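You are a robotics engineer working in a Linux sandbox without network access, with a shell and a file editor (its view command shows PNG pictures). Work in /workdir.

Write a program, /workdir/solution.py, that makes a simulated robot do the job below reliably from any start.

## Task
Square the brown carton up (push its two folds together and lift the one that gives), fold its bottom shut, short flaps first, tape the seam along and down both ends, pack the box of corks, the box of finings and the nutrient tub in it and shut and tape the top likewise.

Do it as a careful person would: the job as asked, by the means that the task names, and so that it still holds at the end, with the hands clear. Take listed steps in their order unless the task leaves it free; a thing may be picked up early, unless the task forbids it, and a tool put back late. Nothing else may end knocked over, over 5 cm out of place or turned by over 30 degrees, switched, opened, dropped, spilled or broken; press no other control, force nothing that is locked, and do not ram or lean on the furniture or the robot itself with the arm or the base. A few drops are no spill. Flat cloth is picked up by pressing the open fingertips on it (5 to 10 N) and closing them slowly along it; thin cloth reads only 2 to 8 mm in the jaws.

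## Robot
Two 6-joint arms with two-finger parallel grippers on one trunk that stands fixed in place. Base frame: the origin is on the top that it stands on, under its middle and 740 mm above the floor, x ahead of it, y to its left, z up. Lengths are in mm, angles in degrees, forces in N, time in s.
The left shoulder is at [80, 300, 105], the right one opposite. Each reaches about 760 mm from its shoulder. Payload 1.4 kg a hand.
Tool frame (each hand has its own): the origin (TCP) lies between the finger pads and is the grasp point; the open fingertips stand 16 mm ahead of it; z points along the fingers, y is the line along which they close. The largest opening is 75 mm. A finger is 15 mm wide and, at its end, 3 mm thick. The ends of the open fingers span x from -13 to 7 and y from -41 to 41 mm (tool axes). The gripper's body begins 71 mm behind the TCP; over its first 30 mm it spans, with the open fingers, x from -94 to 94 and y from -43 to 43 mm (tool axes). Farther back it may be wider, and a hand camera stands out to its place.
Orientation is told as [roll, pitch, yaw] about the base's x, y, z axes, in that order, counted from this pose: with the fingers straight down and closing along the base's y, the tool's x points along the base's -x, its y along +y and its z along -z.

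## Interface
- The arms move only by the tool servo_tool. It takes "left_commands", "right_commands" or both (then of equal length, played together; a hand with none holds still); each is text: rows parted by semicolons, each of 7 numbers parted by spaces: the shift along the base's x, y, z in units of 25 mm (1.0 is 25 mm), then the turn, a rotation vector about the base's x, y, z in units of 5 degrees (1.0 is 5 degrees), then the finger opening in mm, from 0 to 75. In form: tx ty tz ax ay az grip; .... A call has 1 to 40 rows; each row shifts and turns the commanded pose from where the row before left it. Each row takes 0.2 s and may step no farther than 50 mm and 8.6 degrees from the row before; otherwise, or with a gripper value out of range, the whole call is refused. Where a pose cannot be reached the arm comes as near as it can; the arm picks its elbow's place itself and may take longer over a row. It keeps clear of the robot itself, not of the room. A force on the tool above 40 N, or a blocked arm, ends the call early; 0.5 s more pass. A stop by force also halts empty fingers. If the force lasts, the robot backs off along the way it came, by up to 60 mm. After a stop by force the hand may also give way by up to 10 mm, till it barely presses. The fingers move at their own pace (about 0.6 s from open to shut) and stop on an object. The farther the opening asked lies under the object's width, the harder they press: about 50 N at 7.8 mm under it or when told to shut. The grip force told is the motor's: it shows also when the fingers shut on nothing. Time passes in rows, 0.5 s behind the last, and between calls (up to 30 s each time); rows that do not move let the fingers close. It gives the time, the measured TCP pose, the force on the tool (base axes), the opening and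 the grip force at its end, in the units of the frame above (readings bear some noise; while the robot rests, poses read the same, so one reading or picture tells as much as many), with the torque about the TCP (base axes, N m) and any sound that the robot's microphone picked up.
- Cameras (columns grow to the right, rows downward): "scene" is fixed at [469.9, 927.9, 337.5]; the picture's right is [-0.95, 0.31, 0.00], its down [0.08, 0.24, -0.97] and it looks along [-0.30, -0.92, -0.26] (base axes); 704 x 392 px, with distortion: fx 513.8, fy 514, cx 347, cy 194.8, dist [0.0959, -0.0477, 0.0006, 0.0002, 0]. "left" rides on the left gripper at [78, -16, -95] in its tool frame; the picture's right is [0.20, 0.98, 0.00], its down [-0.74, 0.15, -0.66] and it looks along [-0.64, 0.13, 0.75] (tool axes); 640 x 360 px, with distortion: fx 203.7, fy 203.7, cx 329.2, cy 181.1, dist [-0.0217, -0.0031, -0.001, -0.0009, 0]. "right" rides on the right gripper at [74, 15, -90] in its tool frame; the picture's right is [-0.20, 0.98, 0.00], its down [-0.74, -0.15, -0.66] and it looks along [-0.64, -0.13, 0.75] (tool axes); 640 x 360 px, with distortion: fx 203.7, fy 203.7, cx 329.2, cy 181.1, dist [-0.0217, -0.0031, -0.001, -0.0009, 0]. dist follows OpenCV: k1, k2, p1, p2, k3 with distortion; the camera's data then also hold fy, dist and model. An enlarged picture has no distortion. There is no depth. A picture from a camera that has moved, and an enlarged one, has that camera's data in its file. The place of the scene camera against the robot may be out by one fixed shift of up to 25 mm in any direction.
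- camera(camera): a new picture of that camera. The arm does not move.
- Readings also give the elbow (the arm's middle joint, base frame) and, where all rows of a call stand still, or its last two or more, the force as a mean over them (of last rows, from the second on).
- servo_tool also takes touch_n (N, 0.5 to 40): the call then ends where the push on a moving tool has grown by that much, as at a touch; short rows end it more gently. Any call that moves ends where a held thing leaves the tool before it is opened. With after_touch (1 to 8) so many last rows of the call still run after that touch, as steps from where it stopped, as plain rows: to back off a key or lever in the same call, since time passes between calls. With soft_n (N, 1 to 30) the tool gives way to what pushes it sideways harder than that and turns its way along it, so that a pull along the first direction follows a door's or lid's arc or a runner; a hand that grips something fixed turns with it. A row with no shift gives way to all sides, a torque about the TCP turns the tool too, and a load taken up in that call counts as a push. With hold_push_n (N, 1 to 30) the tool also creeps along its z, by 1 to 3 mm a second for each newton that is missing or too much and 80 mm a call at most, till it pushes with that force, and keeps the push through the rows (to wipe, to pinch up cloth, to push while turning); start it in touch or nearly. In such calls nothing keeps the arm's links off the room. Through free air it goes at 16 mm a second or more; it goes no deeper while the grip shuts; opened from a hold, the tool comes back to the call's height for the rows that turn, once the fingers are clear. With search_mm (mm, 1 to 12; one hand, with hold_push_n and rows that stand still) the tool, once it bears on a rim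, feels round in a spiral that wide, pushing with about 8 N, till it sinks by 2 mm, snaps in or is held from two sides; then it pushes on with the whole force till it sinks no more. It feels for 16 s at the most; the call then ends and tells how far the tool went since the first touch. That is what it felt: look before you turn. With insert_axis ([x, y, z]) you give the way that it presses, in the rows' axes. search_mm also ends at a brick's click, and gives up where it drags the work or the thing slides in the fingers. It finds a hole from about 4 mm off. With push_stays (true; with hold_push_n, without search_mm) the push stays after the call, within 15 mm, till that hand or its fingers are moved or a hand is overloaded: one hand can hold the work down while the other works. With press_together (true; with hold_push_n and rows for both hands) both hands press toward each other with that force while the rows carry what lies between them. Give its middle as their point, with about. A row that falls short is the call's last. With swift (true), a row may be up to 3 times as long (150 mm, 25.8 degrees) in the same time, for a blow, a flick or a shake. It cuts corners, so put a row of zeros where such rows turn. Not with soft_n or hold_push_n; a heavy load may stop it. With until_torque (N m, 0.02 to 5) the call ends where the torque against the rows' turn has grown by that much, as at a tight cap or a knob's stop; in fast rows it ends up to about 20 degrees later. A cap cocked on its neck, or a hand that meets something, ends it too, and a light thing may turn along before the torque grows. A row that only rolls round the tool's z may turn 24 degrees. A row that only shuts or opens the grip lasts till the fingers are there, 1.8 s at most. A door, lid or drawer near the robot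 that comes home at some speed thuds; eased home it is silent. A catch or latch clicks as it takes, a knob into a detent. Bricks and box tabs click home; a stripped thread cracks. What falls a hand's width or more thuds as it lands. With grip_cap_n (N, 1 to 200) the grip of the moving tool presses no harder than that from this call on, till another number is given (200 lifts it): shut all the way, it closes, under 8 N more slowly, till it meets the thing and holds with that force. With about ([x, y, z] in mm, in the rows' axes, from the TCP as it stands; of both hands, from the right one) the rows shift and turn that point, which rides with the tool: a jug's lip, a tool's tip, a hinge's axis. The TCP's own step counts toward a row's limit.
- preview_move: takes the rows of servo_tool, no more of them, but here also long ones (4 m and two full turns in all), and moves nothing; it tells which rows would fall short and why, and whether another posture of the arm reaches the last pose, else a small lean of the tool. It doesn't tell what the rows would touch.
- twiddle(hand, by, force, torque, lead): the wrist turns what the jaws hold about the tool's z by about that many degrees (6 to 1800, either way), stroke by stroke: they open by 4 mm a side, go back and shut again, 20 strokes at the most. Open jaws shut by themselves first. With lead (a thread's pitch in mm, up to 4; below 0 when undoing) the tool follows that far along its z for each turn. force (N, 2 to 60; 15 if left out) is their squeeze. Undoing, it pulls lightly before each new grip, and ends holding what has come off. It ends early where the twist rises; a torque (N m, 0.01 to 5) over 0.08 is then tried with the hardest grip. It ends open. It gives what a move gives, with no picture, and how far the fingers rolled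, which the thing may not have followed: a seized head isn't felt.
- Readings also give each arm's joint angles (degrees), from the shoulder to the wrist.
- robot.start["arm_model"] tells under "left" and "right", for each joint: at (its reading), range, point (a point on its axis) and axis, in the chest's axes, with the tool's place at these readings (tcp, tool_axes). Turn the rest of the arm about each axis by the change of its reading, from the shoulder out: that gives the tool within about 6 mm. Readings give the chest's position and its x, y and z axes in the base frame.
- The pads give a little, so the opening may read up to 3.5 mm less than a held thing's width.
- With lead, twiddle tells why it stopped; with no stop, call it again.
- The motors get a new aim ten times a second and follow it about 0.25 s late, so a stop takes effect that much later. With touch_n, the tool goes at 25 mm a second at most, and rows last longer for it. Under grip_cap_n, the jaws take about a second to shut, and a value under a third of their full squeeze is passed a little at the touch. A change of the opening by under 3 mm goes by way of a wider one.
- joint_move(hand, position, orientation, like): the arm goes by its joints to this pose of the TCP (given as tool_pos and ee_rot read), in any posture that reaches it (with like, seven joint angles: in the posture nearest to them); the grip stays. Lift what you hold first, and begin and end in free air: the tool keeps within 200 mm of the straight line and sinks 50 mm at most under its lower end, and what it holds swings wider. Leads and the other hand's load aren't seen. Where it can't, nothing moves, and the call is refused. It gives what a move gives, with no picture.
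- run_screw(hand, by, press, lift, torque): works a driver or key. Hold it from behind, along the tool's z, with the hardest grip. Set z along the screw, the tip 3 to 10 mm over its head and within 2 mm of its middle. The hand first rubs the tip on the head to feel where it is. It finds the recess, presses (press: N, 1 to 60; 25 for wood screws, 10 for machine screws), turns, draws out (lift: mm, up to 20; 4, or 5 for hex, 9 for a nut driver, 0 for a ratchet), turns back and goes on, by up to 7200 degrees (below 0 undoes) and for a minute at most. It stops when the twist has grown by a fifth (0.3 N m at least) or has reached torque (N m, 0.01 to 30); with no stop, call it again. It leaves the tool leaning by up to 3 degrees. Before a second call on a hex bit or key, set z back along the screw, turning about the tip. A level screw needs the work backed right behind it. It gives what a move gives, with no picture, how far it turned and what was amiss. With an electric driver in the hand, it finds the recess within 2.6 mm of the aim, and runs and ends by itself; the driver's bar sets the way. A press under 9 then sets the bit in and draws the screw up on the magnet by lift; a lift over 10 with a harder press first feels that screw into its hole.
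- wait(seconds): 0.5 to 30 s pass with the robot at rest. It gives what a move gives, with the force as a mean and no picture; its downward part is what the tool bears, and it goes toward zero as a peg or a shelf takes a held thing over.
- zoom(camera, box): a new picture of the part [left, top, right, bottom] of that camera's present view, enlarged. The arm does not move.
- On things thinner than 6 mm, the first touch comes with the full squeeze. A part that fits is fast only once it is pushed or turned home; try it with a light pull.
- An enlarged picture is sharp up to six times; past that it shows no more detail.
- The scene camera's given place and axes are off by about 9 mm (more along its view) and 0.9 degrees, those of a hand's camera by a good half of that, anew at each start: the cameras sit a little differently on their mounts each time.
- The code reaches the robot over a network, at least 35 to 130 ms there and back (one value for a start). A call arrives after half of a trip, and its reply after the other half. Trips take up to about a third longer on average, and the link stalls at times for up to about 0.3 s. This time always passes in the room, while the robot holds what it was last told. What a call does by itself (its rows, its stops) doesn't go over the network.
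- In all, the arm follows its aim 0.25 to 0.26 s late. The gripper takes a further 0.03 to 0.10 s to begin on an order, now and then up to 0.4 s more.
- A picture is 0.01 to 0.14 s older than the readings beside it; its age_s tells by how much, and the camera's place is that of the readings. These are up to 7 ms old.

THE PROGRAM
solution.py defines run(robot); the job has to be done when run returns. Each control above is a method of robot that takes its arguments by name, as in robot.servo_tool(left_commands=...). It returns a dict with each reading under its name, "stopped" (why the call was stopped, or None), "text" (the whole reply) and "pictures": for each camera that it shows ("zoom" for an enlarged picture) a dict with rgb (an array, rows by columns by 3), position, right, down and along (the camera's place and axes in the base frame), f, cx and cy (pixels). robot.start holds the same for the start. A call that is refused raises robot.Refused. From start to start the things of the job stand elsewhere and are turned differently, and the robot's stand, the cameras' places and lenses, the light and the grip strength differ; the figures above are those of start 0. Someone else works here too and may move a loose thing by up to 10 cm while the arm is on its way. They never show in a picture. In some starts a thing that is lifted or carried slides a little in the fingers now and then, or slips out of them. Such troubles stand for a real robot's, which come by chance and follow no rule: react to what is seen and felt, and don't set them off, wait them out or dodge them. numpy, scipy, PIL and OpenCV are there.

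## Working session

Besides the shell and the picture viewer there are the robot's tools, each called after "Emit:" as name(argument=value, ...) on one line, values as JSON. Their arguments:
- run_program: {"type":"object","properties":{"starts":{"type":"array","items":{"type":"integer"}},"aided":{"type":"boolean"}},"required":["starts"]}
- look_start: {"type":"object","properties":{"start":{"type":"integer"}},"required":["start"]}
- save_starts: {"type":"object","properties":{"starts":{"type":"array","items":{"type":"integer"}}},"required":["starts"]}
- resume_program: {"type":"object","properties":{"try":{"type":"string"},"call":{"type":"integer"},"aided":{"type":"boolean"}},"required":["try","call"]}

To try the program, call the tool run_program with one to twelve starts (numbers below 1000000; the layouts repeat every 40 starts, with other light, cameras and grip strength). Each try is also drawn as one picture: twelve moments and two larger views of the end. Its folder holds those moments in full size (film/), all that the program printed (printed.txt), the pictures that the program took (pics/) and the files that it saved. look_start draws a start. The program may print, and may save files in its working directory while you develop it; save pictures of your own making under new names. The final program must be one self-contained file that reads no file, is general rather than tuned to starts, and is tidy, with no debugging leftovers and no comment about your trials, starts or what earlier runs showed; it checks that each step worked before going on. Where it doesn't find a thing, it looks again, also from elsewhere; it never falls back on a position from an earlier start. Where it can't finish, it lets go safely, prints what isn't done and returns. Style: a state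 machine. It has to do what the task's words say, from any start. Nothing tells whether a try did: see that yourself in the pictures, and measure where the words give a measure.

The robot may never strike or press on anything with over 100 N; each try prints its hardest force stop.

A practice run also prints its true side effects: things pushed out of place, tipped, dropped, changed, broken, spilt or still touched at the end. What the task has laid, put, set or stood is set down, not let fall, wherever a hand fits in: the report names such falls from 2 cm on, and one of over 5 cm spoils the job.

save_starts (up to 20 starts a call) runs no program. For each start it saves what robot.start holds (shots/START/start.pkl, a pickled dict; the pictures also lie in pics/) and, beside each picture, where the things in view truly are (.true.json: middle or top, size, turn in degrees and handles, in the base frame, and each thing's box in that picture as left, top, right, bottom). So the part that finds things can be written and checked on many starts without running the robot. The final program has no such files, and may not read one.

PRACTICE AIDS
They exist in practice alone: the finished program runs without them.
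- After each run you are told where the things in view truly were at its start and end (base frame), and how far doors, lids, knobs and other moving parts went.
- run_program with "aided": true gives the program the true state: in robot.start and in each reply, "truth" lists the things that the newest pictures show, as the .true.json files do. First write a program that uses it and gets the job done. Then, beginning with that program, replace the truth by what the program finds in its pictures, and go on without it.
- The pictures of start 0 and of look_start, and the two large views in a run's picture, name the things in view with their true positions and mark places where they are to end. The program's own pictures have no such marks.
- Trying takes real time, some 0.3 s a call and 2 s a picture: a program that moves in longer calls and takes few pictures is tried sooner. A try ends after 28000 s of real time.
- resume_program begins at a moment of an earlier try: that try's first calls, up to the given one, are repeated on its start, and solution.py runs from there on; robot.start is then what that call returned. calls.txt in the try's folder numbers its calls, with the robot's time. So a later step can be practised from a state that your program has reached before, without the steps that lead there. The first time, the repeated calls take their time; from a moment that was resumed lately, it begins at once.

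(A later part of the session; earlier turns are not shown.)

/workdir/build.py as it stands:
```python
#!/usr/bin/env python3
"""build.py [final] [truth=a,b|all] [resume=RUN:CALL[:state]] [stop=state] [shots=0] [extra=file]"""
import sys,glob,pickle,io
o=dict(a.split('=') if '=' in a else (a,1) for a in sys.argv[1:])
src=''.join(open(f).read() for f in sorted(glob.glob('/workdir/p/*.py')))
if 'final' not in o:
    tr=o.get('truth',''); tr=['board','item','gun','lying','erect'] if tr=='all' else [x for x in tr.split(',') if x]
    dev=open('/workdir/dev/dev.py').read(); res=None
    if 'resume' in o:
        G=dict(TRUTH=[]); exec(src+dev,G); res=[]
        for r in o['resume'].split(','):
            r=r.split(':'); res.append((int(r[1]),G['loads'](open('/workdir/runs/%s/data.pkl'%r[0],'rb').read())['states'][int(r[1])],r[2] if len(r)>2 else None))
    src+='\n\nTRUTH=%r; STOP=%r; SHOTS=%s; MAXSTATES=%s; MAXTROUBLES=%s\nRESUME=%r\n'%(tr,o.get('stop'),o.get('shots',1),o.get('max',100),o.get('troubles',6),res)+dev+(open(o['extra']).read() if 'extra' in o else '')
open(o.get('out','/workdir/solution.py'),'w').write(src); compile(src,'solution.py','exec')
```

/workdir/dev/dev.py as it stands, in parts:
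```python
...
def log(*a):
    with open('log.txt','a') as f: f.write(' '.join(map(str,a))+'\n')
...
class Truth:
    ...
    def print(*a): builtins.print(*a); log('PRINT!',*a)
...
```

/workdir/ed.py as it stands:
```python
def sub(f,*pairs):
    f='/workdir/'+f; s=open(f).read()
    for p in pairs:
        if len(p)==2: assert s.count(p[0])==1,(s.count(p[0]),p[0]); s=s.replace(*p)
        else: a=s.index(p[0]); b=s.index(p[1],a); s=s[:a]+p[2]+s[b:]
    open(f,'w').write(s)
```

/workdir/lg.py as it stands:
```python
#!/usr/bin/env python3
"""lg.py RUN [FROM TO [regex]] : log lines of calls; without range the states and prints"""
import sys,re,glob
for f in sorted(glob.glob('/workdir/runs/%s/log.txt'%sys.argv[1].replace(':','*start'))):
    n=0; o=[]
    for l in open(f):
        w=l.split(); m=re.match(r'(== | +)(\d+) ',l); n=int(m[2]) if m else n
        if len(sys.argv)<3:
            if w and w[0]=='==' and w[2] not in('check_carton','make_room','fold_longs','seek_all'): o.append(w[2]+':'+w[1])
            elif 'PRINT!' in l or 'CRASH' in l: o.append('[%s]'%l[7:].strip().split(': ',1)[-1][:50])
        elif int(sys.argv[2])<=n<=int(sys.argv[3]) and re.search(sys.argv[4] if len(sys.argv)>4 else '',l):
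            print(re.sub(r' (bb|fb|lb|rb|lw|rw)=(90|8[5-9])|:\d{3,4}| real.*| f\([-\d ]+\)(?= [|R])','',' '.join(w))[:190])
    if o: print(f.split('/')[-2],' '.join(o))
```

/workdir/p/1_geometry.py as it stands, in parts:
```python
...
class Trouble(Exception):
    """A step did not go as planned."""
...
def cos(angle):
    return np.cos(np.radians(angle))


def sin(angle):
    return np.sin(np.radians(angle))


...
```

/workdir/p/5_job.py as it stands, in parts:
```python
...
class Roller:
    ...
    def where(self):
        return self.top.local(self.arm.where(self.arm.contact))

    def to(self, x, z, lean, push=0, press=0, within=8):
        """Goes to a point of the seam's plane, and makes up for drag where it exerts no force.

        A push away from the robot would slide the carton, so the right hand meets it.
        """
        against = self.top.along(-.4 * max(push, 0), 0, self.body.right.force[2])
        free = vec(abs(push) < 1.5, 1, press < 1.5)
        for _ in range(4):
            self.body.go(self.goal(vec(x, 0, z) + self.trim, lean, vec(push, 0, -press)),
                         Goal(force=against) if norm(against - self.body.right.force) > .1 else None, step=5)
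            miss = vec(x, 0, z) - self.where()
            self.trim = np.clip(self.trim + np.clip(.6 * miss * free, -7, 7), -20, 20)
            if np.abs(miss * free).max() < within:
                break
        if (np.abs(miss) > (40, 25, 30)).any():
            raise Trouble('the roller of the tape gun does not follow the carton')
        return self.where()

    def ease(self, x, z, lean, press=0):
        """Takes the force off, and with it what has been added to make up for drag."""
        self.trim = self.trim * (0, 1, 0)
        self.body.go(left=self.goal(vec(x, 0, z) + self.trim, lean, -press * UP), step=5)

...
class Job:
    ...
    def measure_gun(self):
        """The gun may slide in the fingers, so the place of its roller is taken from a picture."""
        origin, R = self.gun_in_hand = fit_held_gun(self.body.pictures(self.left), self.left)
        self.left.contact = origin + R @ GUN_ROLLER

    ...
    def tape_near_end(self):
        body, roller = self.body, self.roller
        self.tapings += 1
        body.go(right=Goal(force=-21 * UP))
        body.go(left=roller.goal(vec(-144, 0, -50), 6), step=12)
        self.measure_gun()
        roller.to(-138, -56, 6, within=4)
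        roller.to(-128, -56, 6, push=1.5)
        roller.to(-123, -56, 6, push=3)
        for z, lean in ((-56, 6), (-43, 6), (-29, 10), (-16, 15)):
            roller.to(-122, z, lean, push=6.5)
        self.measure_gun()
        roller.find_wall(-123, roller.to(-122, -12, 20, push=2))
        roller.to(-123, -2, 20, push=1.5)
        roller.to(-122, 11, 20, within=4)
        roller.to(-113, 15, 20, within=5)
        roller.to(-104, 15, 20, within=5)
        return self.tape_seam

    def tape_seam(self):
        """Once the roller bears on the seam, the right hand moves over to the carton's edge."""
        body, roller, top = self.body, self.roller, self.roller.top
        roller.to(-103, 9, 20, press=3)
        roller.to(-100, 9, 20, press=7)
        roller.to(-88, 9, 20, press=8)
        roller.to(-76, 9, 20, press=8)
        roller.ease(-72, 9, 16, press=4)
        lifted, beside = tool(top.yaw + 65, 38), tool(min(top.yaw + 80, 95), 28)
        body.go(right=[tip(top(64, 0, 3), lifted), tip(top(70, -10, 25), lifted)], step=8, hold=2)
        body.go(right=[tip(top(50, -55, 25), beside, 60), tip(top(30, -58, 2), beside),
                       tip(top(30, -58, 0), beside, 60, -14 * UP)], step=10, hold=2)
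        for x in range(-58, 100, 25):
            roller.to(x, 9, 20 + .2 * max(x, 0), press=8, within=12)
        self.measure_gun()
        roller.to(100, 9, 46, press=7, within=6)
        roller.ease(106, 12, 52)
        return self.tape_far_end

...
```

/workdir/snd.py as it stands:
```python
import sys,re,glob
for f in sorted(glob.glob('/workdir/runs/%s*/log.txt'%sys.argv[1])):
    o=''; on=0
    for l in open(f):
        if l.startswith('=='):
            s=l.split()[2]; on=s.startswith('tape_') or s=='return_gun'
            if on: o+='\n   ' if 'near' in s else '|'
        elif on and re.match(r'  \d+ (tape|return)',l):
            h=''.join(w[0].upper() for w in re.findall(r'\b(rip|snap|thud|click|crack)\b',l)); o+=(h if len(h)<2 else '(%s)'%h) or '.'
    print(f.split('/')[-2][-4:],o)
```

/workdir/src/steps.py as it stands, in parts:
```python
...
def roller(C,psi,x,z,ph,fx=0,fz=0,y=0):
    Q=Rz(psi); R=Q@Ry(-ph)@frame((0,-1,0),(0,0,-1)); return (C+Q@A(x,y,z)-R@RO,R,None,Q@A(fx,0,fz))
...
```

View /workdir/pics/a.png

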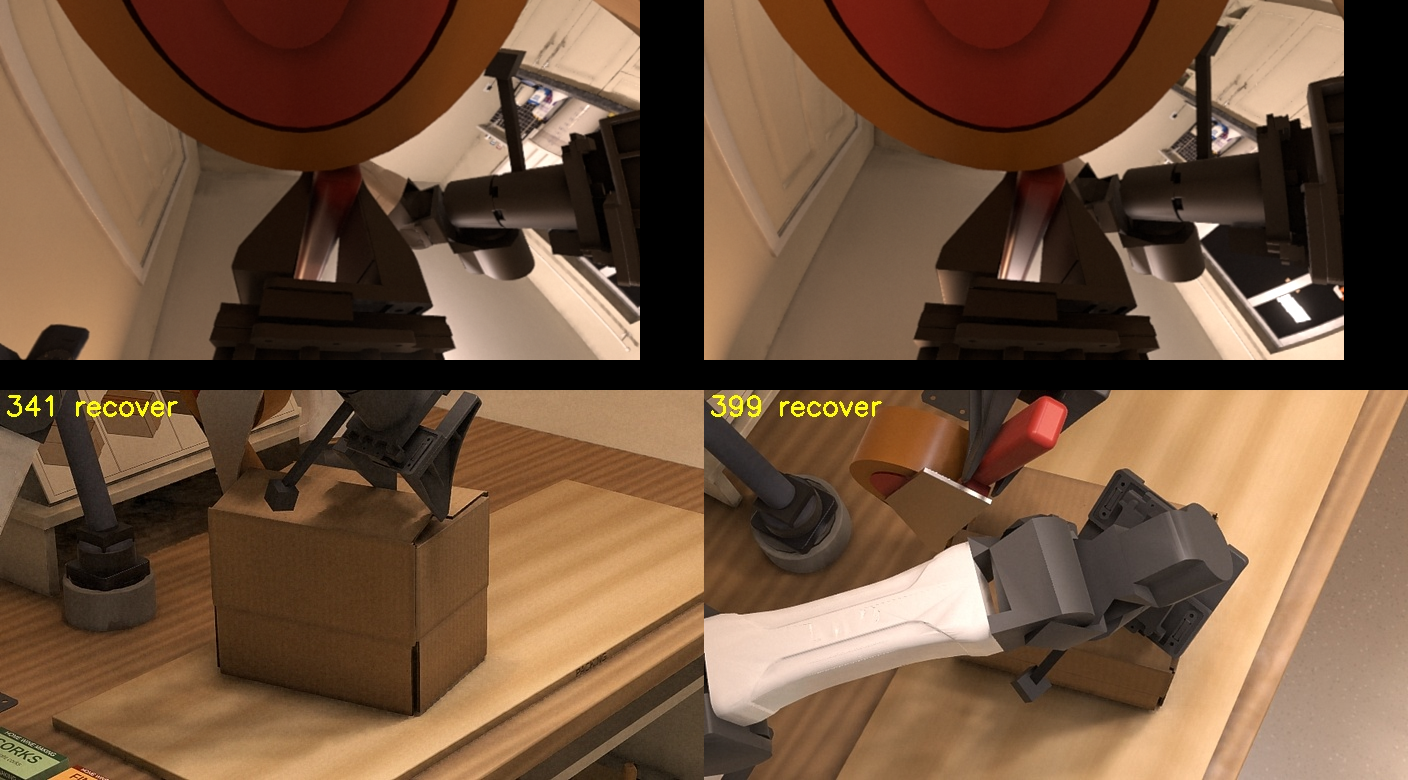

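```bash
cd /workdir && F(){ ./lg.py $1 $2 $3 "$4" | sed -E 's/ w2[0-9.]+//; s/ r\([^)]*\)//g; s/\|.*C/C/; s/tape_//' | cut -c1-110; }; F 070:3029 372 392; echo; F 070:3030 1025 1066 'find_carton|fit_held|F\([-0-9]+ [-0-9]+ [-0-9]+\)' | sed -E 's/R\([^C]*//' ; ./lg.py 070:3030 | cut -c1-900
```

```text
372 seam L(221 40 181) e(-82 12 -20) F(0 0 -8) C(343 -19 138) y-7 NEAR!-9
PRINT! seam: the roller of the tape gun does not follow the carton
== 373 recover t=700
375 free_hand L(216 41 182) e(-6 0 1) C(343 -19 138) y-7 NEAR!-5
376 free_hand L(220 39 218) e(-2 -2 2) C(343 -19 138) y-7
377 free_hand L(221 39 253) e(0 -2 1) C(343 -19 138) y-7
378 free_hand L(221 39 284) e(-1 -1 2) C(343 -19 138) y-7 snap
379 free_hand L(221 39 314) e(-1 -2 3) C(343 -19 138) y-7
380 lay_gun L(165 613 104) e(2 2 -4) C(342 -20 138) y-7
381 lay_gun L(165 616 63) e(3 4 -3) C(342 -20 138) y-7
382 settle L(164 614 63) e(2 2 -3) C(342 -20 138) y-7
383 settle L(163 613 63) e(0 1 -3) C(342 -20 138) y-7
384 settle L(161 611 66) e(-2 -1 0) C(342 -20 138) y-7
385 lay_gun L(153 610 56) e(-9 -2 15) C(341 -20 138) y-7
386 lay_gun L(346 601 23) e(-9 -2 3) C(341 -20 138) y-7
387 lay_gun L(349 599 20) e(-5 -3 0) w55.9 C(341 -20 138) y-7
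388 lay_gun L(353 602 124) e(-3 -3 4) w55.9 C(341 -20 138) y-7
389 free_hand L(309 319 211) e(2 -1 1) w74.9 C(341 -20 138) y-7
390 free_hand R(368 -6 190) e(3 1 4) w59.7 C(341 -20 138) y-7
391 free_hand R(369 -25 221) e(4 4 8) w59.7 C(343 -32 139) y-7
392 free_hand R(369 -51 241) e(3 1 2) w59.7 C(343 -41 139) y-6

# fit_held_gun 189 29 -14 s0.83 0s
1033 near_end C(323 50 64) y10
# fit_held_gun 189 29 -13 s0.83 0s
1039 near_end L(202 27 60) e(7 1 0) F(1 0 0) C(323 51 64) y10
1040 near_end L(204 27 62) e(4 1 1) F(3 1 0) C(323 51 64) y10
1041 near_end L(208 27 62) e(7 1 1) F(6 1 0) C(323 51 64) y10 rip
1042 near_end L(208 29 71) e(6 4 -3) F(6 1 0) C(323 51 64) y10 snap, rip
1043 near_end L(208 29 85) e(6 5 -5) F(6 1 0) C(323 51 64) y10 rip
1044 near_end L(208 28 100) e(6 5 -6) F(6 1 0) C(323 51 64) y10 rip
# fit_held_gun 189 28 -14 s0.78 0s
1047 near_end L(204 24 110) e(2 1 -1) F(2 0 0) C(323 51 64) y10
1048 near_end L(208 20 124) e(9 -4 5) F(1 0 0) C(323 51 64) y10
1049 near_end L(204 25 130) e(5 -2 3) C(323 51 64) y10
1052 seam L(221 29 130) e(1 -2 5) F(0 0 -3) C(322 51 64) y10 rip
1053 seam L(221 29 130) e(-4 -4 5) F(0 0 -7) C(322 51 64) y10
1054 seam L(226 33 129) e(-14 -3 5) F(0 0 -8) C(322 51 64) y10
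1055 seam L(230 34 130) e(-16 -2 5) F(0 0 -8) C(322 51 64) y10 rip
1056 seam L(244 36 129) e(-19 -1 5) F(0 0 -8) C(322 51 64) y10
1057 seam L(250 32 130) e(-4 -2 3) F(0 0 -4) C(322 51 64) y10 rip
1059 seam C(322 51 64) y10
1060 seam L(255 35 130) e(-13 -1 3) F(0 0 -8) C(322 51 64) y10
1061 seam L(257 36 130) e(-18 -2 3) F(0 0 -8) C(322 51 64) y10
1062 seam L(279 43 129) e(-27 0 2) F(0 0 -8) C(322 51 64) y9 rip NEAR!-4
1063 seam L(284 43 129) e(-28 0 2) F(0 0 -8) C(322 51 64) y9 rip NEAR!-6
1064 seam L(308 46 129) e(-29 -1 2) F(0 0 -8) C(322 51 64) y9 rip NEAR!-7
1065 seam L(336 52 129) e(-26 1 2) F(0 0 -8) C(322 51 64) y9 rip NEAR!-5
1066 seam L(360 55 129) e(-27 1 2) F(0 0 -8) C(322 51 64) y9 rip, rip NEAR!3
070_start3030 survey:0 [the nutrient tub does not seem to be where it was] recover:132 [a move ended early (stopped in row 6 (right hand):] recover:196 drag:272 drag:292 square_up:313 stand_up:344 fold_bottom_shorts:366 slide_carton:385 fold_bottom_longs:407 hold_shut:416 check_shut:419 take_gun:426 tape_near_end:442 tape_seam:464 tape_far_end:487 return_gun:502 check_tape:515 turn_over:528 pack:549 [a move ended early (stopped in row 13 (right hand)] recover:563 pack:682 pack:706 pack:729 [the nutrient tub does not seem to be where it was] recover:734 pack:778 [the nutrient tub is not to be seen] recover:842 fold_top_shorts:975 bend_far_flap:991 fold_top_longs:1003 hold_shut:1010 check_shut:1013 take_gun:1019 tape_near_end:1032 tape_seam:1051 [the roller of the tape gun does not follow the car] recover:1075 [STOPPED at make_room]
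```

```bash
cd /workdir && cat > t2.py <<'E'
import glob,re,sys,numpy as np
for f in sorted(g for p in sys.argv[1:] for g in glob.glob('runs/%s*/log.txt'%p)):
    o=[]
    for l in open(f):
        if l.startswith('==') and 'tape_far' in l: o.append('|')
        m=re.match(r'\s+\d+ tape_(seam):\d+ L\(([^)]*)\) e\(([^)]*)\) r\(([^)]*)\) w\S+( F\(([^)]*)\))?.*C\(([^)]*)\) y(\S+)',l)
        if not m or not m[5]: continue
        L,e,r,C=[np.array(m[i].split(),float) for i in (2,3,4,7)]; y=np.radians(float(m[8])); d=L-C
        x=d[0]*np.cos(y)+d[1]*np.sin(y)
        if x>72: o.append('%d%s'%(x,'R'*l.count('rip')))
    print(f[14:18],*o,end='  ')
E
python3 t2.py 067 070; echo; python3 snd.py 070 | cut -c1-200; F(){ ./lg.py $1 $2 $3 "$4" | sed -E 's/ r\([^)]*\)//g; s/\|.*C/C/; s/tape_//' | cut -c1-110; }; F 070:3030 549 975 'find_item|refit|PRINT|^==|pick|^[0-9]+ pack|set_aside'
```

```text
3020 89R 98R | 86R 97R |  3021 96R 110 110 109 107 |  3022 88R 98 | 85R 95R |  3023 91R 100R | 87R 99R |  3024 92R 105R 104 | 86R 99R |  3027 97RR 104 | 92RR 104 |  3028 90R 100R | 91R 100 |  3030  3000 91R 104R | 90RR 101 |  3004 91R 105R | 91R 101R |  3007 89R 101R | 83R 100R |  3009 75R 98RR 106 | 93RR 104 |  3011 88R 100R | 84R 94R |  3029  3030 96R 109 107 106 | 94RR 112 124 122 122  3031 90R 102R | 89R 100R |  3032 90R 103R | 89R 101R |  3033 96R 102R | 94RR 104 |  3037 84R 95 | 83R 96R |  3038 90R 97 | 85R 97R |  
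3000 
   ......RRR.....|R..R...RRRR(RR)RRR.|.....RRR...S..|.
   ....R.(SR)RR.........|R.R.R...RR(RR)RR(RR)..|.....RRR(SR)R.S..|.
3004 
   ......RRR.........|R..R...RRRR(RR)RRR.|.....RRR...S..|.
   ....R.(SR)RR.....|R..RR...RRR(RR)RRR.|.....RRR(SR)R.S..|.
3007 
   ......RR.R..........|R..RR...RRR(RR)RRR.|......RRR...S..|.
   ....R..(SR)R........|R.R.R...RR(RR)RRRR.|.....RRR(SR)R.S..|.
3009 
   ......RRR.........|R..R.R..RRR(RR)R(RR)..|.....RRR...S..|.
   ....R.(SR)R.R....|R.R.R...RR(RR)RR(RR)..|.....RRR(SR)R.S..|.
3011 
   ......RRR.....|R..R...RRRRR(RR)RR.|.....RRR...S..|.
   ....R.(SR)RR.......|R.R.R...RR(RR)RRRR.|.....RRR.(SR).S..|.
3029 
   ......RR.R..........|...........................
3030 
   .......RRR........|R...R.R...R.RRRRR....|.....RRR...S..|.
   ......R(SR)RR.....|R..R.R....RRRR(RR)R(RR)....
3031 
   ......RRR...........|................
   ......RRR.....|R..R...RRRR(RR)RRR.|.....RRR...S..|.
   ....R.(SR)R......|R.R.R...RRRRRRR.|.....RRR(SR)R.S..|.
3032 
   ......RRR.....|R..R.R..RRR(RR)RRR.|.....RRR...S..|.
   .....R.(SR)RR.....|R.R.R...RR(RR)RRRR.|....R.RR(SR)R.S..|.
3033 
   ......RR.R...........|................
   ......RRR.....|R..R.R..RRRR(RR)RR.|.....RRR...S..|.
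   ....R.(SR)RR....R.....|...RR....RR(RR)RR(RR)..|.....R.R(SR)R.S..|.
3037 
   .......RRR.....|R..R...RRRRR(RR)R..|..R..RR.R...S..|.
   .....R.(SR)R.R....|R.R.R..RRR(RR)RRRR.|......RRR(SR)R.S..|.
3038 
   ......RRR...........|................
   ......RR.R.......|R..R.R..RRRR(RR)R.R|.....RRR...S..|.
   .....R.(SR)R......|R.R.R...RR(RR)RRRR.|.....RRR(SR)R.S..|.
== 549 pack t=1038
# refit_item 0.57 d(-1 5 0) s0.39 0s
# refit_item 0.55 d(0 0 0) s0.39 0s
558 pick R(435 -318 38) e(1 -1 -3) w49.7 C(323 49 64) y9
559 pick R(437 -318 123) e(2 -1 -3) w49.7 C(323 49 64) y9
PRINT! pack: a move ended early (stopped in row 13 (right hand): the held thing left the tool; the commanded p
== 563 recover t=1068
== 568 seek_all t=1078
# find_item box of corks (244 -322 23) y0 t1 s0.67 0s
# find_item box of finings (348 -321 25) y-179 t0 s0.62 0s
# find_item nutrient tub (466 -133 29) y63 t88 s0.49 0s
# find_item nutrient tub (466 -135 30) y60 t89 s0.56 0s
== 657 make_room t=1228
# refit_item 0.57 d(0 1 0) s0.56 0s
# refit_item 0.56 d(1 0 0) s0.56 0s
665 pick R(468 -135 18) e(0 -1 -4) w49.1 C(323 49 64) y9
666 pick R(469 -134 106) e(0 0 -2) w49.1 C(323 49 64) y9
667 set_aside R(436 -323 96) e(1 -1 -3) w49.1 C(323 49 64) y9
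668 set_aside R(435 -324 12) e(0 -2 -2) w49.1 C(323 49 64) y9
669 set_aside R(435 -323 12) e(0 -1 -3) w65.1 C(323 49 64) y9
670 set_aside R(437 -323 85) e(2 -1 0) w65.1 C(323 49 64) y9
== 670 make_room t=1249
== 671 check_carton t=1249
== 682 pack t=1270
# refit_item 0.60 d(2 2 0) s0.37 0s
# refit_item 0.58 d(0 1 0) s0.37 0s
692 pick R(360 -316 28) e(1 2 -3) w35.9 C(323 49 64) y9
693 pick R(362 -316 113) e(3 2 -3) w35.9 C(323 49 64) y9
# find_item box of finings (259 29 46) y10 t4 s0.56 0s
== 706 pack t=1316
# refit_item 0.66 d(2 0 0) s0.56 0s
# refit_item 0.70 d(0 0 0) s0.56 0s
715 pick R(255 -324 26) e(1 -3 -1) w47.0 C(323 49 64) y9
716 pick R(257 -324 110) e(2 -3 -1) w47.0 C(323 49 64) y9
# find_item box of corks (309 96 43) y9 t11 s0.67 0s
== 729 pack t=1355
# refit_item 0.39 d(1 5 0) s0.67 0s
PRINT! pack: the nutrient tub does not seem to be where it was
== 734 recover t=1361
== 739 seek_all t=1371
# find_item nutrient tub (435 -316 20) y-3 t87 s0.55 0s
== 767 make_room t=1418
== 768 check_carton t=1418
== 778 pack t=1436
# refit_item 0.63 d(1 4 0) s0.36 0s
# refit_item 0.59 d(-1 -1 0) s0.36 0s
787 pick R(436 -310 9) e(1 -2 -2) w47.2 C(323 49 64) y9
788 pick R(439 -309 93) e(3 -1 -3) w47.2 C(323 49 64) y9
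PRINT! pack: the nutrient tub is not to be seen
== 842 recover t=1544
== 847 seek_all t=1556
# find_item nutrient tub (275 -24 43) y11 t86 s0.36 0s
# find_item nutrient tub (275 -24 41) y8 t87 s0.37 1s
== 964 make_room t=1740
== 965 check_carton t=1740
== 975 fold_top_shorts t=1762
```

```bash
cd /workdir && cat > t.py <<'E'
from ed import sub
sub('p/5_job.py',('''        roller.to(-122, 11, 20, within=4)
        roller.to(-113, 15, 20, within=5)
        roller.to(-104, 15, 20, within=5)
        return self.tape_seam
''','''        for height in (21, 29):
            roller.to(-123, height - 3, 20, within=4)
            roller.to(-114, height, 20)
            if roller.to(-104, height, 20, within=5)[0] > -112:
                return self.tape_seam
            roller.ease(-126, height, 20)
        raise Trouble('the tape gun catches on the edge of the carton')
'''),('''        for x in range(-58, 100, 25):
            roller.to(x, 9, 20 + .2 * max(x, 0), press=8, within=12)
        self.measure_gun()
        roller.to(100, 9, 46, press=7, within=6)
''','''        for x in range(-58, 90, 24):
            roller.to(x, 9, 20 + .22 * max(x, 0), press=8, within=12)
        self.measure_gun()
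        for x in range(95, 112, 4):
            if roller.where()[0] < 94:
                roller.to(x, 9, 44, press=7, within=25)
'''),("(40, 25, 30)","(32, 25, 30)"))
E
python3 t.py; sed -n '305,329p;351,427p;490,728p' p/5_job.py; sed -n '865,925p' p/5_job.py
```

```text
    def best_grasp(self, name, box, packing=False):
        """The way to take a thing from above that keeps farthest from its neighbours."""
        arm, upright = self.right, np.abs(box.R[2]).argmax()
        down = -box.R[:, upright] * np.sign(box.R[2, upright])
        across, along = sorted((k for k in range(3) if k != upright), key=lambda k: box.size[k])
        width, reach = box.size[across], max(0, box.size[along] / 2 - 26)
        round_top = name == TUB and upright == 2
        rise = 4 if name == TUB and not round_top else box.size[upright] / 2 - 9
        level = np.c_[np.cross(box.R[:, across], down), box.R[:, across], down]
        grip, grasps = min(75, width + 22), []
        for turn, lean, sway, offset in itertools.product(
                range(0, 360, 15 if round_top else 180),
                (0,) if packing else (0, -12, 12, -24, 24, -34, 34),
                (0,) if packing or round_top else (0, -9, 9),
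                (min(reach, 9),) if packing else {0, reach, -reach}):
            R = level @ rot_z(turn)
            goal = Goal(box.centre - R @ (offset, 0, rise), R @ rot_y(lean) @ rot_x(sway), grip)
            if arm.can_reach(goal):
                q, margin = arm.joints_for(goal.p, goal.R)
                gap = self.body.clearance(arm, q, grip, (name,), table=False)[0]
                merit = (min(gap, 14) + .3 * min(margin, 12) - .15 * abs(lean) - .6 * abs(sway)
                         - .1 * abs(offset) - .01 * abs(q[5]))
                grasps.append(Grasp(merit, goal, width))
        return max(grasps, key=lambda grasp: grasp.merit, default=Grasp(-np.inf, None, width))

    def pick(self, name, packing=False):
        """Lifts a thing with the right hand. Returns how it lies in the tool frame."""
        body, arm = self.body, self.right
        grasp = self.best_grasp(name, self.items[name], packing)
        if grasp.goal is None:
            raise Trouble(f'the {name} is out of reach')
        box = self.items[name] = self.reach_for(arm, name, grasp.goal, (70, 32))
        self.expect_arrival([arm], 14, f'the fingers do not get round the {name}')
        p, R = arm.pose()
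        body.go(right=Goal(grip=0), grip_cap_n=20)
        if abs(arm.width - grasp.width + 1) > 7:
            raise Trouble(f'the {name} is not in the fingers')
        held = Box((box.centre - p) @ R * (1, 0, 1), box.size, arm.R.T @ box.R)
        del body.obstacles[name]
        self.in_hand = name, held
        arm.held = [(*centre, grasp.width / 2 + 6) for centre in
                    held._replace(size=np.maximum(box.size - grasp.width, 0)).points()]
        body.go(right=arm.above(Goal(arm.p, arm.R), 85), step=15)
        return held

    def parking_goal(self, name, held):
        """Where to set a held thing down: flat, in a row to the right of the working area.

        Where its grasp is too awkward for that, it goes to a place where it can be taken anew.
        """
        arm = self.right
        axes = self.items[name].R
        upright = np.abs(axes[2]).argmax()
        up = axes[:, upright] * np.sign(axes[2, upright])
        axes = Rotation.align_vectors([UP], [up])[0].as_matrix() @ axes
        long = axes[:, max((k for k in range(3) if k != upright), key=lambda k: held.size[k])]
        rows = np.arange(WORK_RIGHT - 32, min(WORK_RIGHT - 55, self.board.points()[:, 1].min() - 65), -10)
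        for y, x in (*itertools.product(rows, range(230, 460, 5)),
                     *itertools.product(range(-200, -80, 20), range(300, 400, 20))):
            options = []
            for turn in range(0, 360, 30 if name == TUB else 180):
                box = Box(vec(x, y, held.size[upright] / 2 - 2), held.size, rot_z(turn - bearing(long)) @ axes)
                edge = self.board._replace(size=self.board.size + 900 * UP).distance(box.points(3))
                if edge.max() < -8:
                    box = box._replace(centre=box.centre + BOARD_TOP * UP)
                elif edge.min() < 8:
                    continue
                if any(other.distance(box.points(5)).min() < 20 for other in self.body.obstacles.values()):
                    continue
                R = box.R @ held.R.T
                goal = Goal(box.centre - R @ held.centre, R)
                q, margin = arm.joints_for(goal.p, R)
                if margin > 6 and self.body.clearance(arm, q, table=False)[0] > 10:
                    options.append((norm(q - arm.q), goal, box))
            if options:
                _, goal, box = min(options, key=lambda option: option[0])
                if self.best_grasp(name, box.placed(vec(-15, 0, 0), np.eye(3)), packing=True).goal:
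                    return goal, box
        raise Trouble(f'there is no room to set the {name} aside')

    def set_aside(self):
        body, arm, (name, held) = self.body, self.right, self.in_hand
        goal, box = self.parking_goal(name, held)
        body.move(arm, arm.above(goal, 85))
        body.go(right=[arm.above(goal, 20), goal], step=10, hold=1)
        body.go(right=Goal(grip=min(75, arm.width + 16)))
        arm.let_go()
        self.note_item(name, box)
        self.set_down[name] = box.centre
        body.go(right=arm.above(goal, 70), step=15)

    def push_clear(self, name, way):
        """Pushes a thing along its length, away from the robot's foot that leaves no room for a finger."""
        body, arm, box = self.body, self.right, self.items[name]
        outward = unit(box.centre * LEVEL)
        behind = box.centre * LEVEL - (np.abs(way @ box.R) @ box.size / 2 + 20) * way + 5 * outward + 30 * UP
        start = Goal(behind, tool(bearing(-way), 90), 20)
        body.move(arm, arm.above(start, 80))
        body.go(right=[start, Goal(behind + 70 * way + 8 * outward), Goal(behind + 55 * way + 80 * UP)], step=8)
        self.note_item(name, box.placed(55 * way, np.eye(3)))
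        self.locate_item(name)

    def check_carton(self):
        self.locate_carton(self.body.arms)
        frame, opening, flaps = self.carton
        if opening < 10 and not frame.near(SQUARING, 14, 4):
            return self.drag
        if opening < 78:
            return self.square_up
        self.tick_off('squaring the carton up')
        if self.carton.lies:
            return self.stand_up
        if min(flaps.left, flaps.right) > 68:
            return self.check_tape
        if max(flaps.left, flaps.right) > 30:
            return self.fold_longs
        if self.carton.upright:
            place, state = PACKING, self.pack if self.items else self.fold_top_shorts
        elif min(flaps.near, flaps.far) < self.least_fold:
            place, state = CROSSWISE, self.fold_bottom_shorts
        else:
            place, state = LENGTHWISE, self.fold_longs
        if frame.near(place, 22, 8):
            return state
        self.note_carton(self.carton, self.carton._replace(frame=place))
        return self.slide_carton

    # ---- Squaring the carton up ----

    def drag(self):
        """Slides the flat carton toward its place under a fingertip of each hand."""
        body, start = self.body, self.frame
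        turn = np.clip(wrap(SQUARING.yaw - start.yaw), -50, 50)
        middle, end = Frame(start(0, WIDTH / 2, 0), start.yaw), Frame(SQUARING(0, WIDTH / 2, 0), start.yaw + turn)
        across = rot_z(-start.yaw - turn / 2) @ (0, 1, 0)
        spot = across * min(145, 95 / max(abs(across[0]), .1))

        def place(share, side):
            return middle.toward(end, share)(*spot * side)

        def hands(share, height=0, press=0, pull=0, extra=(ZERO, ZERO)):
            return [arm.leaning(place(share, arm.side) + more + (9 + height) * UP, tool(-25 * arm.side, 85),
                                FINGERTIP, 0,
                                pull * unit(place(share + .01, arm.side) - place(share, arm.side)) - press * UP)
                    for arm, more in zip(body.arms, extra)]

        self.approach_carton(*hands(0, 50))
        self.note_carton(self.carton, self.carton.at(*end(0, -WIDTH / 2, 0)[:2], end.yaw))
        body.go_both([hands(0), hands(0, 0, 6)], step=15)
        grips = [arm.where() - place(0, arm.side) for arm in body.arms]
        body.go_both([hands(share, 0, 6, 2.5) for share in (.1, .25, .5, .75, 1)], step=14, hold=1)
        lags = [(place(1, arm.side) + grip - arm.where()) * LEVEL for arm, grip in zip(body.arms, grips)]
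        body.go(*hands(1, 0, 6, 2.5, np.clip(lags, -25, 25)), step=8, hold=1)
        rests = [(arm.where() - place(1, arm.side)) * LEVEL for arm in body.arms]
        body.go_both([hands(1, height, extra=rests) for height in (0, 15, 70)], step=14)
        return self.check_carton

    def square_up(self):
        """Pushes the folds together, lifts the one that gives, and bends it past square."""
        body, (carton, opening, _) = self.body, self.carton
        stop = tool(min(carton.yaw + 90, 102), 31, 90)

        def pusher(angle, force=0, gap=0, rise=0):
            y, z = 121 + WIDTH * cos(angle) + 2 * sin(angle) + gap, 142 * sin(angle) - 4 + rise
            pitch = np.interp(angle, (45, 65, 90), (58, 50, 45))
            return tip(carton(0, y, z), tool(carton.yaw - 90, pitch), 60, carton.along(0, -force, 0))

        def hands(angle, force):
            return pusher(angle, force), tip(carton(0, -116, 0), stop, 0, carton.along(0, .9 * force, -3))

        self.approach_carton(pusher(opening, 0, 7, 50), tip(carton(0, -130, 50), stop, 0))
        self.note_carton(self.carton, self.carton._replace(opening=87))
        body.go(pusher(opening, 0, 8, 2), tip(carton(0, -125, -1), stop), step=12, hold=1)
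        for angle, force in ((2, 3), (2.5, 10), (3, 17), (4.5, 23), (7, 25), (12, 24), (18, 18), (28, 11),
                             (45, 6)):
            if angle > opening - 1:
                body.go(*hands(angle, force if opening < 10 else 5), step=6)
        self.expect_arrival(body.arms, 35, 'the carton does not open')
        body.go_both([hands(angle, 3) for angle in (max(65, opening), 90, 115, 133)], step=10)
        body.wait(5)
        body.go(left=[pusher(angle) for angle in (115, 100, 85, 70)],
                right=[tip(carton(0, -116, 0), stop)] * 3 + [tip(carton(0, -145, 40), stop)], step=15)
        return self.check_carton

    def pinch_flap(self, goal):
        self.body.settle(self.left)
        self.body.go(left=goal, step=12, hold=1)
        self.body.go(left=Goal(grip=0))
        if not 1 < self.left.width < 9:
            raise Trouble('the flap is not in the fingers')

    def stand_up(self):
        """Takes the tube by its upper bottom flap and stands it on its top flaps."""
        body, arm, (carton, opening, _) = self.body, self.left, self.carton
        p = carton(112, 32 + WIDTH * cos(opening), WIDTH * sin(opening) + 6)
        for slant in range(55, 71, 5):
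            R = tool(carton.yaw + 180 + slant, 0, -90)
            if abs(arm.inverse(p, R)[4]) < 72:
                break
        self.approach_carton(Goal(p + carton.along(42, 10, 0), R, 44), self.right.rest)
        self.pinch_flap(Goal(p, R))
        self.note_carton(self.carton, Carton(CROSSWISE, 90, OPEN))
        end, way = CROSSWISE(-32, -77, 62), []
        for share in np.linspace(0, 1, 10):
            place, tilt = p + (end - p) * share, 90 * share
            place[2] = BOARD_TOP + 8 + 239 * sin(tilt) + (p[2] - BOARD_TOP) * cos(tilt)
            yaw = carton.yaw + wrap(CROSSWISE.yaw + 90 - carton.yaw) * share
            way.append(Goal(place, rot_z(yaw) @ rot_y(-tilt) @ carton.R.T @ R))
        arm.mass = .09
        body.go(left=way, step=15, turn_step=5)
        arm.let_go()
        body.go(left=Goal(end), step=5)
        body.go(left=Goal(grip=44))
        body.go(left=Goal(CROSSWISE(-60, -77, 108), tool(CROSSWISE.yaw, 18)))
        return self.check_carton

    def slide_carton(self):
        """Turns and slides the standing carton by a long flap."""
        body, start, end = self.body, self.frame, self.destination.frame
        pitch = 60 if self.carton.upright else 30
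        self.approach_carton(Goal(start(-20, 77, 110), tool(start.yaw - 6, pitch - 8), 50), self.right.rest)
        self.pinch_flap(Goal(start(-12, 77, 60), tool(start.yaw, pitch)))
        frames = [start.toward(end, share) for share in np.linspace(0, 1, 9)]
        body.go(left=[Goal(frame(-12, 77, 62), tool(frame.yaw, pitch)) for frame in frames],
                step=12, turn_step=4, hold=1)
        body.go(left=Goal(grip=40))
        body.go(left=Goal(end(-12, 77, 105), tool(end.yaw - 8, pitch - 8)))
        return self.check_carton

    # ---- Folding the flaps ----

    def fold_bottom_shorts(self):
        """Bends both short flaps so far in that they spring back to level."""
        body, carton = self.body, self.frame

        def hands(x, z, pitch):
            return (tip(carton(-x, 0, z), tool(carton.yaw + 10, pitch), 0),
                    tip(carton(x, 0, z), tool(carton.yaw + 155, pitch), 0))

        self.approach_carton(*hands(140, 62, 40))
        body.go_both([hands(*point) for point in (
            (118, 60, 40), (100, 56, 42), (80, 45, 45), (65, 20, 48), (62, -5, 50), (66, -28, 55),
            (82, -48, 62), (103 + 6 * min(self.bends, 3), -50, 66))], step=10)
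        body.wait(10)
        body.go_both([hands(66, -20, 55), hands(90, 50, 42), hands(150, 70, 35)], step=15)
        self.bends += 1
        self.least_fold = 85 - self.bends
        return self.check_carton

    def on_far_flap(self, angle, force, gap=0, radius=55):
        """The goal that has the left hand pull the far flap when that is folded by an angle."""
        carton, out = self.frame, vec(cos(angle), 0, sin(angle))
        place = vec(LENGTH / 2 - radius * sin(angle), 10, radius * cos(angle)) + (10 + gap) * out
        return self.left.leaning(carton(*place), tool(carton.yaw - 12, 68), FINGERTIP, 0,
                                 -force * carton.along(*out))

    def fold_top_shorts(self):
        """The things inside keep the near flap from being bent over, so the right hand stays on it."""
        body, carton = self.body, self.frame

        def on_near_flap(angle, force, gap=0):
            out = vec(-cos(angle), 0, sin(angle))
            place = vec(42 * sin(angle) - LENGTH / 2, -22, 42 * cos(angle)) + (8 + gap) * out
            return tip(carton(*place), tool(carton.yaw + 25, 30), 0, -force * carton.along(*out))

        self.approach_carton(self.on_far_flap(0, 0, 12, 100), on_near_flap(0, 0, 20))
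        body.go(left=self.on_far_flap(0, 0, 22), step=12)
        flaps, self.bends = self.carton.flaps, 0
        for angle in (0, 10, 20, 35, 50, 65, 80, 95, 110):
            far, near = (np.clip(1 + .2 * (angle - rest), 0, 4) for rest in (flaps.far, flaps.near))
            body.go(self.on_far_flap(angle, far), on_near_flap(angle, 1.2 * near), step=8, hold=1)
        self.right.contact = vec(7, 0, -20)
        body.go(right=Goal(force=-15 * UP))
        return self.bend_far_flap

    def bend_far_flap(self):
        body, hook = self.body, self.on_far_flap
        if self.bends:
            body.move(self.left, hook(90, 0, 90))
            body.go(left=[hook(80, 0, 20), hook(90, 2), hook(110, 4)], step=10)
        body.go(left=[hook(angle, 4 + self.bends) for angle in (125, 140, 153)], step=5, hold=1)
        body.wait(8)
        body.go(left=[hook(125, 2), hook(95, 0), hook(90, 0, 30), hook(90, 0, 90)], step=15)
        self.bends += 1
        views = self.inspect(self.frame(0, 0, -30), [self.left], FAR_EYES)
        self.note_carton(find_flap(views, self.carton.folded(near=110), 'far'))
        return self.bend_far_flap if self.carton.flaps.far < 84 and self.bends < 3 else self.fold_longs

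    def on_long_flap(self, arm, x, angle, force=None, gap=0, radius=64):
        """The goal that has a hand push the long flap on its side when that is folded by an angle."""
        carton, rest = self.frame, np.clip(getattr(self.carton.flaps, arm.name) - 5, 0, 75)
        if force is None:
            force = np.clip(1 + .3 * (angle - rest), 0, 4 + .04 * angle)
        angle = max(angle, rest)
        y = WIDTH / 2 - radius * sin(angle) + (4 + gap) * cos(angle)
        z = radius * cos(angle) + (8 + gap) * sin(angle)
        push = -force * carton.along(0, arm.side * cos(angle), sin(angle))
        if arm is self.left:
            return tip(carton(x, y + 3, z), tool(carton.yaw - 58, 21), 0, push)
        return tip(carton(x, -y - 26, z), tool(carton.yaw + 45, 33), 60, push)

    def fold_longs(self):
        if self.long_flaps[self.carton.upper_side] == UNCREASED:
            self.long_flaps[self.carton.upper_side] = ANY_FOLD
        return self.fold_top_longs if self.carton.upright else self.fold_bottom_longs

    def fold_bottom_longs(self):
        body, left, right = self.body, self.left, self.right

        def hands(angle, force=None, gap=0):
            return (self.on_long_flap(left, 30, angle, force, gap),
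                    self.on_long_flap(right, 55, angle, force, gap))

        self.approach_carton(*hands(0, 0, 25))
        right.contact = vec(0, 31, 12)
        self.least_fold = 180       # should the long flaps catch, the short ones are bent again
        body.go_both([hands(angle) for angle in FOLDING[:5]], step=4)
        self.expect_arrival(body.arms, 22, 'the long flaps catch on the short ones')
        body.go_both([hands(angle) for angle in FOLDING[5:]] + [hands(90, 9)], step=4, hold=1)
        body.wait(3)
        body.go(left=tip(self.frame(15, 45, 8), left.R, 0, -9 * UP), step=8, hold=1)
        return self.hold_shut

    def fold_top_longs(self):
        """The left flap goes first and holds the near one down; each hand steadies the carton in turn."""
        body, left, right, carton = self.body, self.left, self.right, self.frame
        body.move(left, self.on_long_flap(left, -25, 0, 0, 25))
        body.go(left=[self.on_long_flap(left, -25, angle, radius=64 - .15 * angle) for angle in FOLDING]
                + [self.on_long_flap(left, -25, 90, 10, radius=50)], step=4, hold=1)
        self.expect_arrival([left], 25, 'the left flap does not go down')
        body.wait(1.5)
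        if right.force.any():
            body.go(right=[Goal(), tip(carton(-80, -22, 25), right.R), tip(carton(-135, -40, 40), right.R)],
                    step=12)
        right.contact = vec(0, 31, 12)
        body.move(right, self.on_long_flap(right, -3, 0, 0, 25))
        pushes = [self.on_long_flap(right, -3, angle) for angle in FOLDING] + [self.on_long_flap(right, -3, 90, 9)]
        body.go([Goal(force=goal.force * (-1, -1, 0) - 8 * UP) for goal in pushes], pushes, step=4, hold=1)
        body.wait(5)
        return self.hold_shut


    # ---- Turning over and packing ----

    def turn_over(self):
        """Lifts the carton between the hands; the right one rolls it over, the left is the pivot."""
        body = self.body
        start = Frame(self.frame(0, 0, -55), self.frame.yaw)
        aloft, end = Frame((335, 40, 205), -8), Frame(PACKING(5, 0, -45), PACKING.yaw - 2)

        def hands(frame, roll, force=7, gap=0, rise=0, heading=0, pitch=0):
            slope = 30 + pitch / 5
            return (tip(frame(0, 79 + gap + 7 * sin(slope), rise), tool(-75, slope), 0,
                        frame.along(0, -force, 0)),
                    tip(frame(0, -79 - gap - 26 * sin(pitch), rise), tool(frame.yaw + 90 + heading, pitch, roll),
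                        50, frame.along(0, force, 0)))

        askew = dict(heading=min(-17, -5 - start.yaw), pitch=6)
        self.approach_carton(*hands(start, -90, 0, 25, **askew))
        self.note_carton(self.carton, Carton(PACKING, 90, OPEN))
        body.go_both([hands(start, -90, 0, **askew), hands(start, -90, **askew)], step=8, hold=1)
        self.expect_arrival(body.arms, 20, 'the carton is not between the hands')
        body.go_both([hands(start, -90, rise=20, **askew), hands(aloft, -90)], step=10, turn_step=4, hold=1)
        body.go_both([hands(aloft, roll) for roll in range(-60, 91, 30)], hold=1)
        body.go_both([hands(Frame(end(5, 0, 50), 2), 90, pitch=20), hands(end, 90, pitch=26)], step=10, hold=1)
        body.go_both([hands(end, 90, 0, pitch=26), hands(end, 90, 0, 30, 20, -10, 26)], step=10)
        self.tapings = 0
        return self.check_carton

    def pack(self):
        body, arm, carton = self.body, self.right, self.frame
        tub_lies = TUB in self.items and abs(self.items[TUB].R[2, 2]) < .7
        name = next(name for name in ((FININGS, CORKS, TUB) if tub_lies else (TUB, CORKS, FININGS))
                    if name in self.items)
        body.move(self.left, self.left.rest)
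        held = self.pick(name, packing=True)
        end_is_free = all(x > -45 for x, _, _ in self.packed.values())
        berth = 'left' if name == CORKS else 'end' if end_is_free else 'right'
        depth, forward = held.points()[:, 2].max(), held.points()[:, 0].max() if name != TUB else 25
        way = [arm.leaning(carton(-35, 0, FLAP + 35 + depth - held.centre[2]), tool(carton.yaw, 90), held.centre)]
        for x, y, z, tilt in BERTHS[berth]:
            lowest = FLOOR + 1 + depth * cos(tilt) + arm.width / 2 * abs(sin(tilt))
            place = carton(max(x, forward - 103), y, max(z, lowest) - UPRIGHT_RIM)
            way.append(arm.leaning(place, carton.R @ rot_x(tilt) @ tool(0, 90)))
        body.move(arm, way[0])
        self.confirm(carton_stays(body.pictures(*body.arms), self.carton), CARTON)
        body.go(right=way[1:], step=15, turn_step=4, hold=1)
        self.expect_arrival([arm], 28, f'the {name} does not go down into the carton')
        body.go(right=Goal(grip=min(75, arm.width + (20 if berth == 'left' else 13))))
        arm.let_go()
        body.go(right=way[-2::-1], step=20, turn_step=5)
        self.items[name] = held.placed(way[-1].p, way[-1].R)
        self.locate_item(name)
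        if name not in self.packed:
            raise Trouble(f'the {name} is not in the carton')
        return self.pack if self.items else self.check_carton


def run(robot):
    Job(robot).run()
```

```bash
cd /workdir && ./build.py && OMP_NUM_THREADS=1 python3 dry.py 9 1 2>&1 | tail -15; wc -l solution.py
```

```text
The job is done.
9 calls 372 check_gun 
2272 solution.py
```

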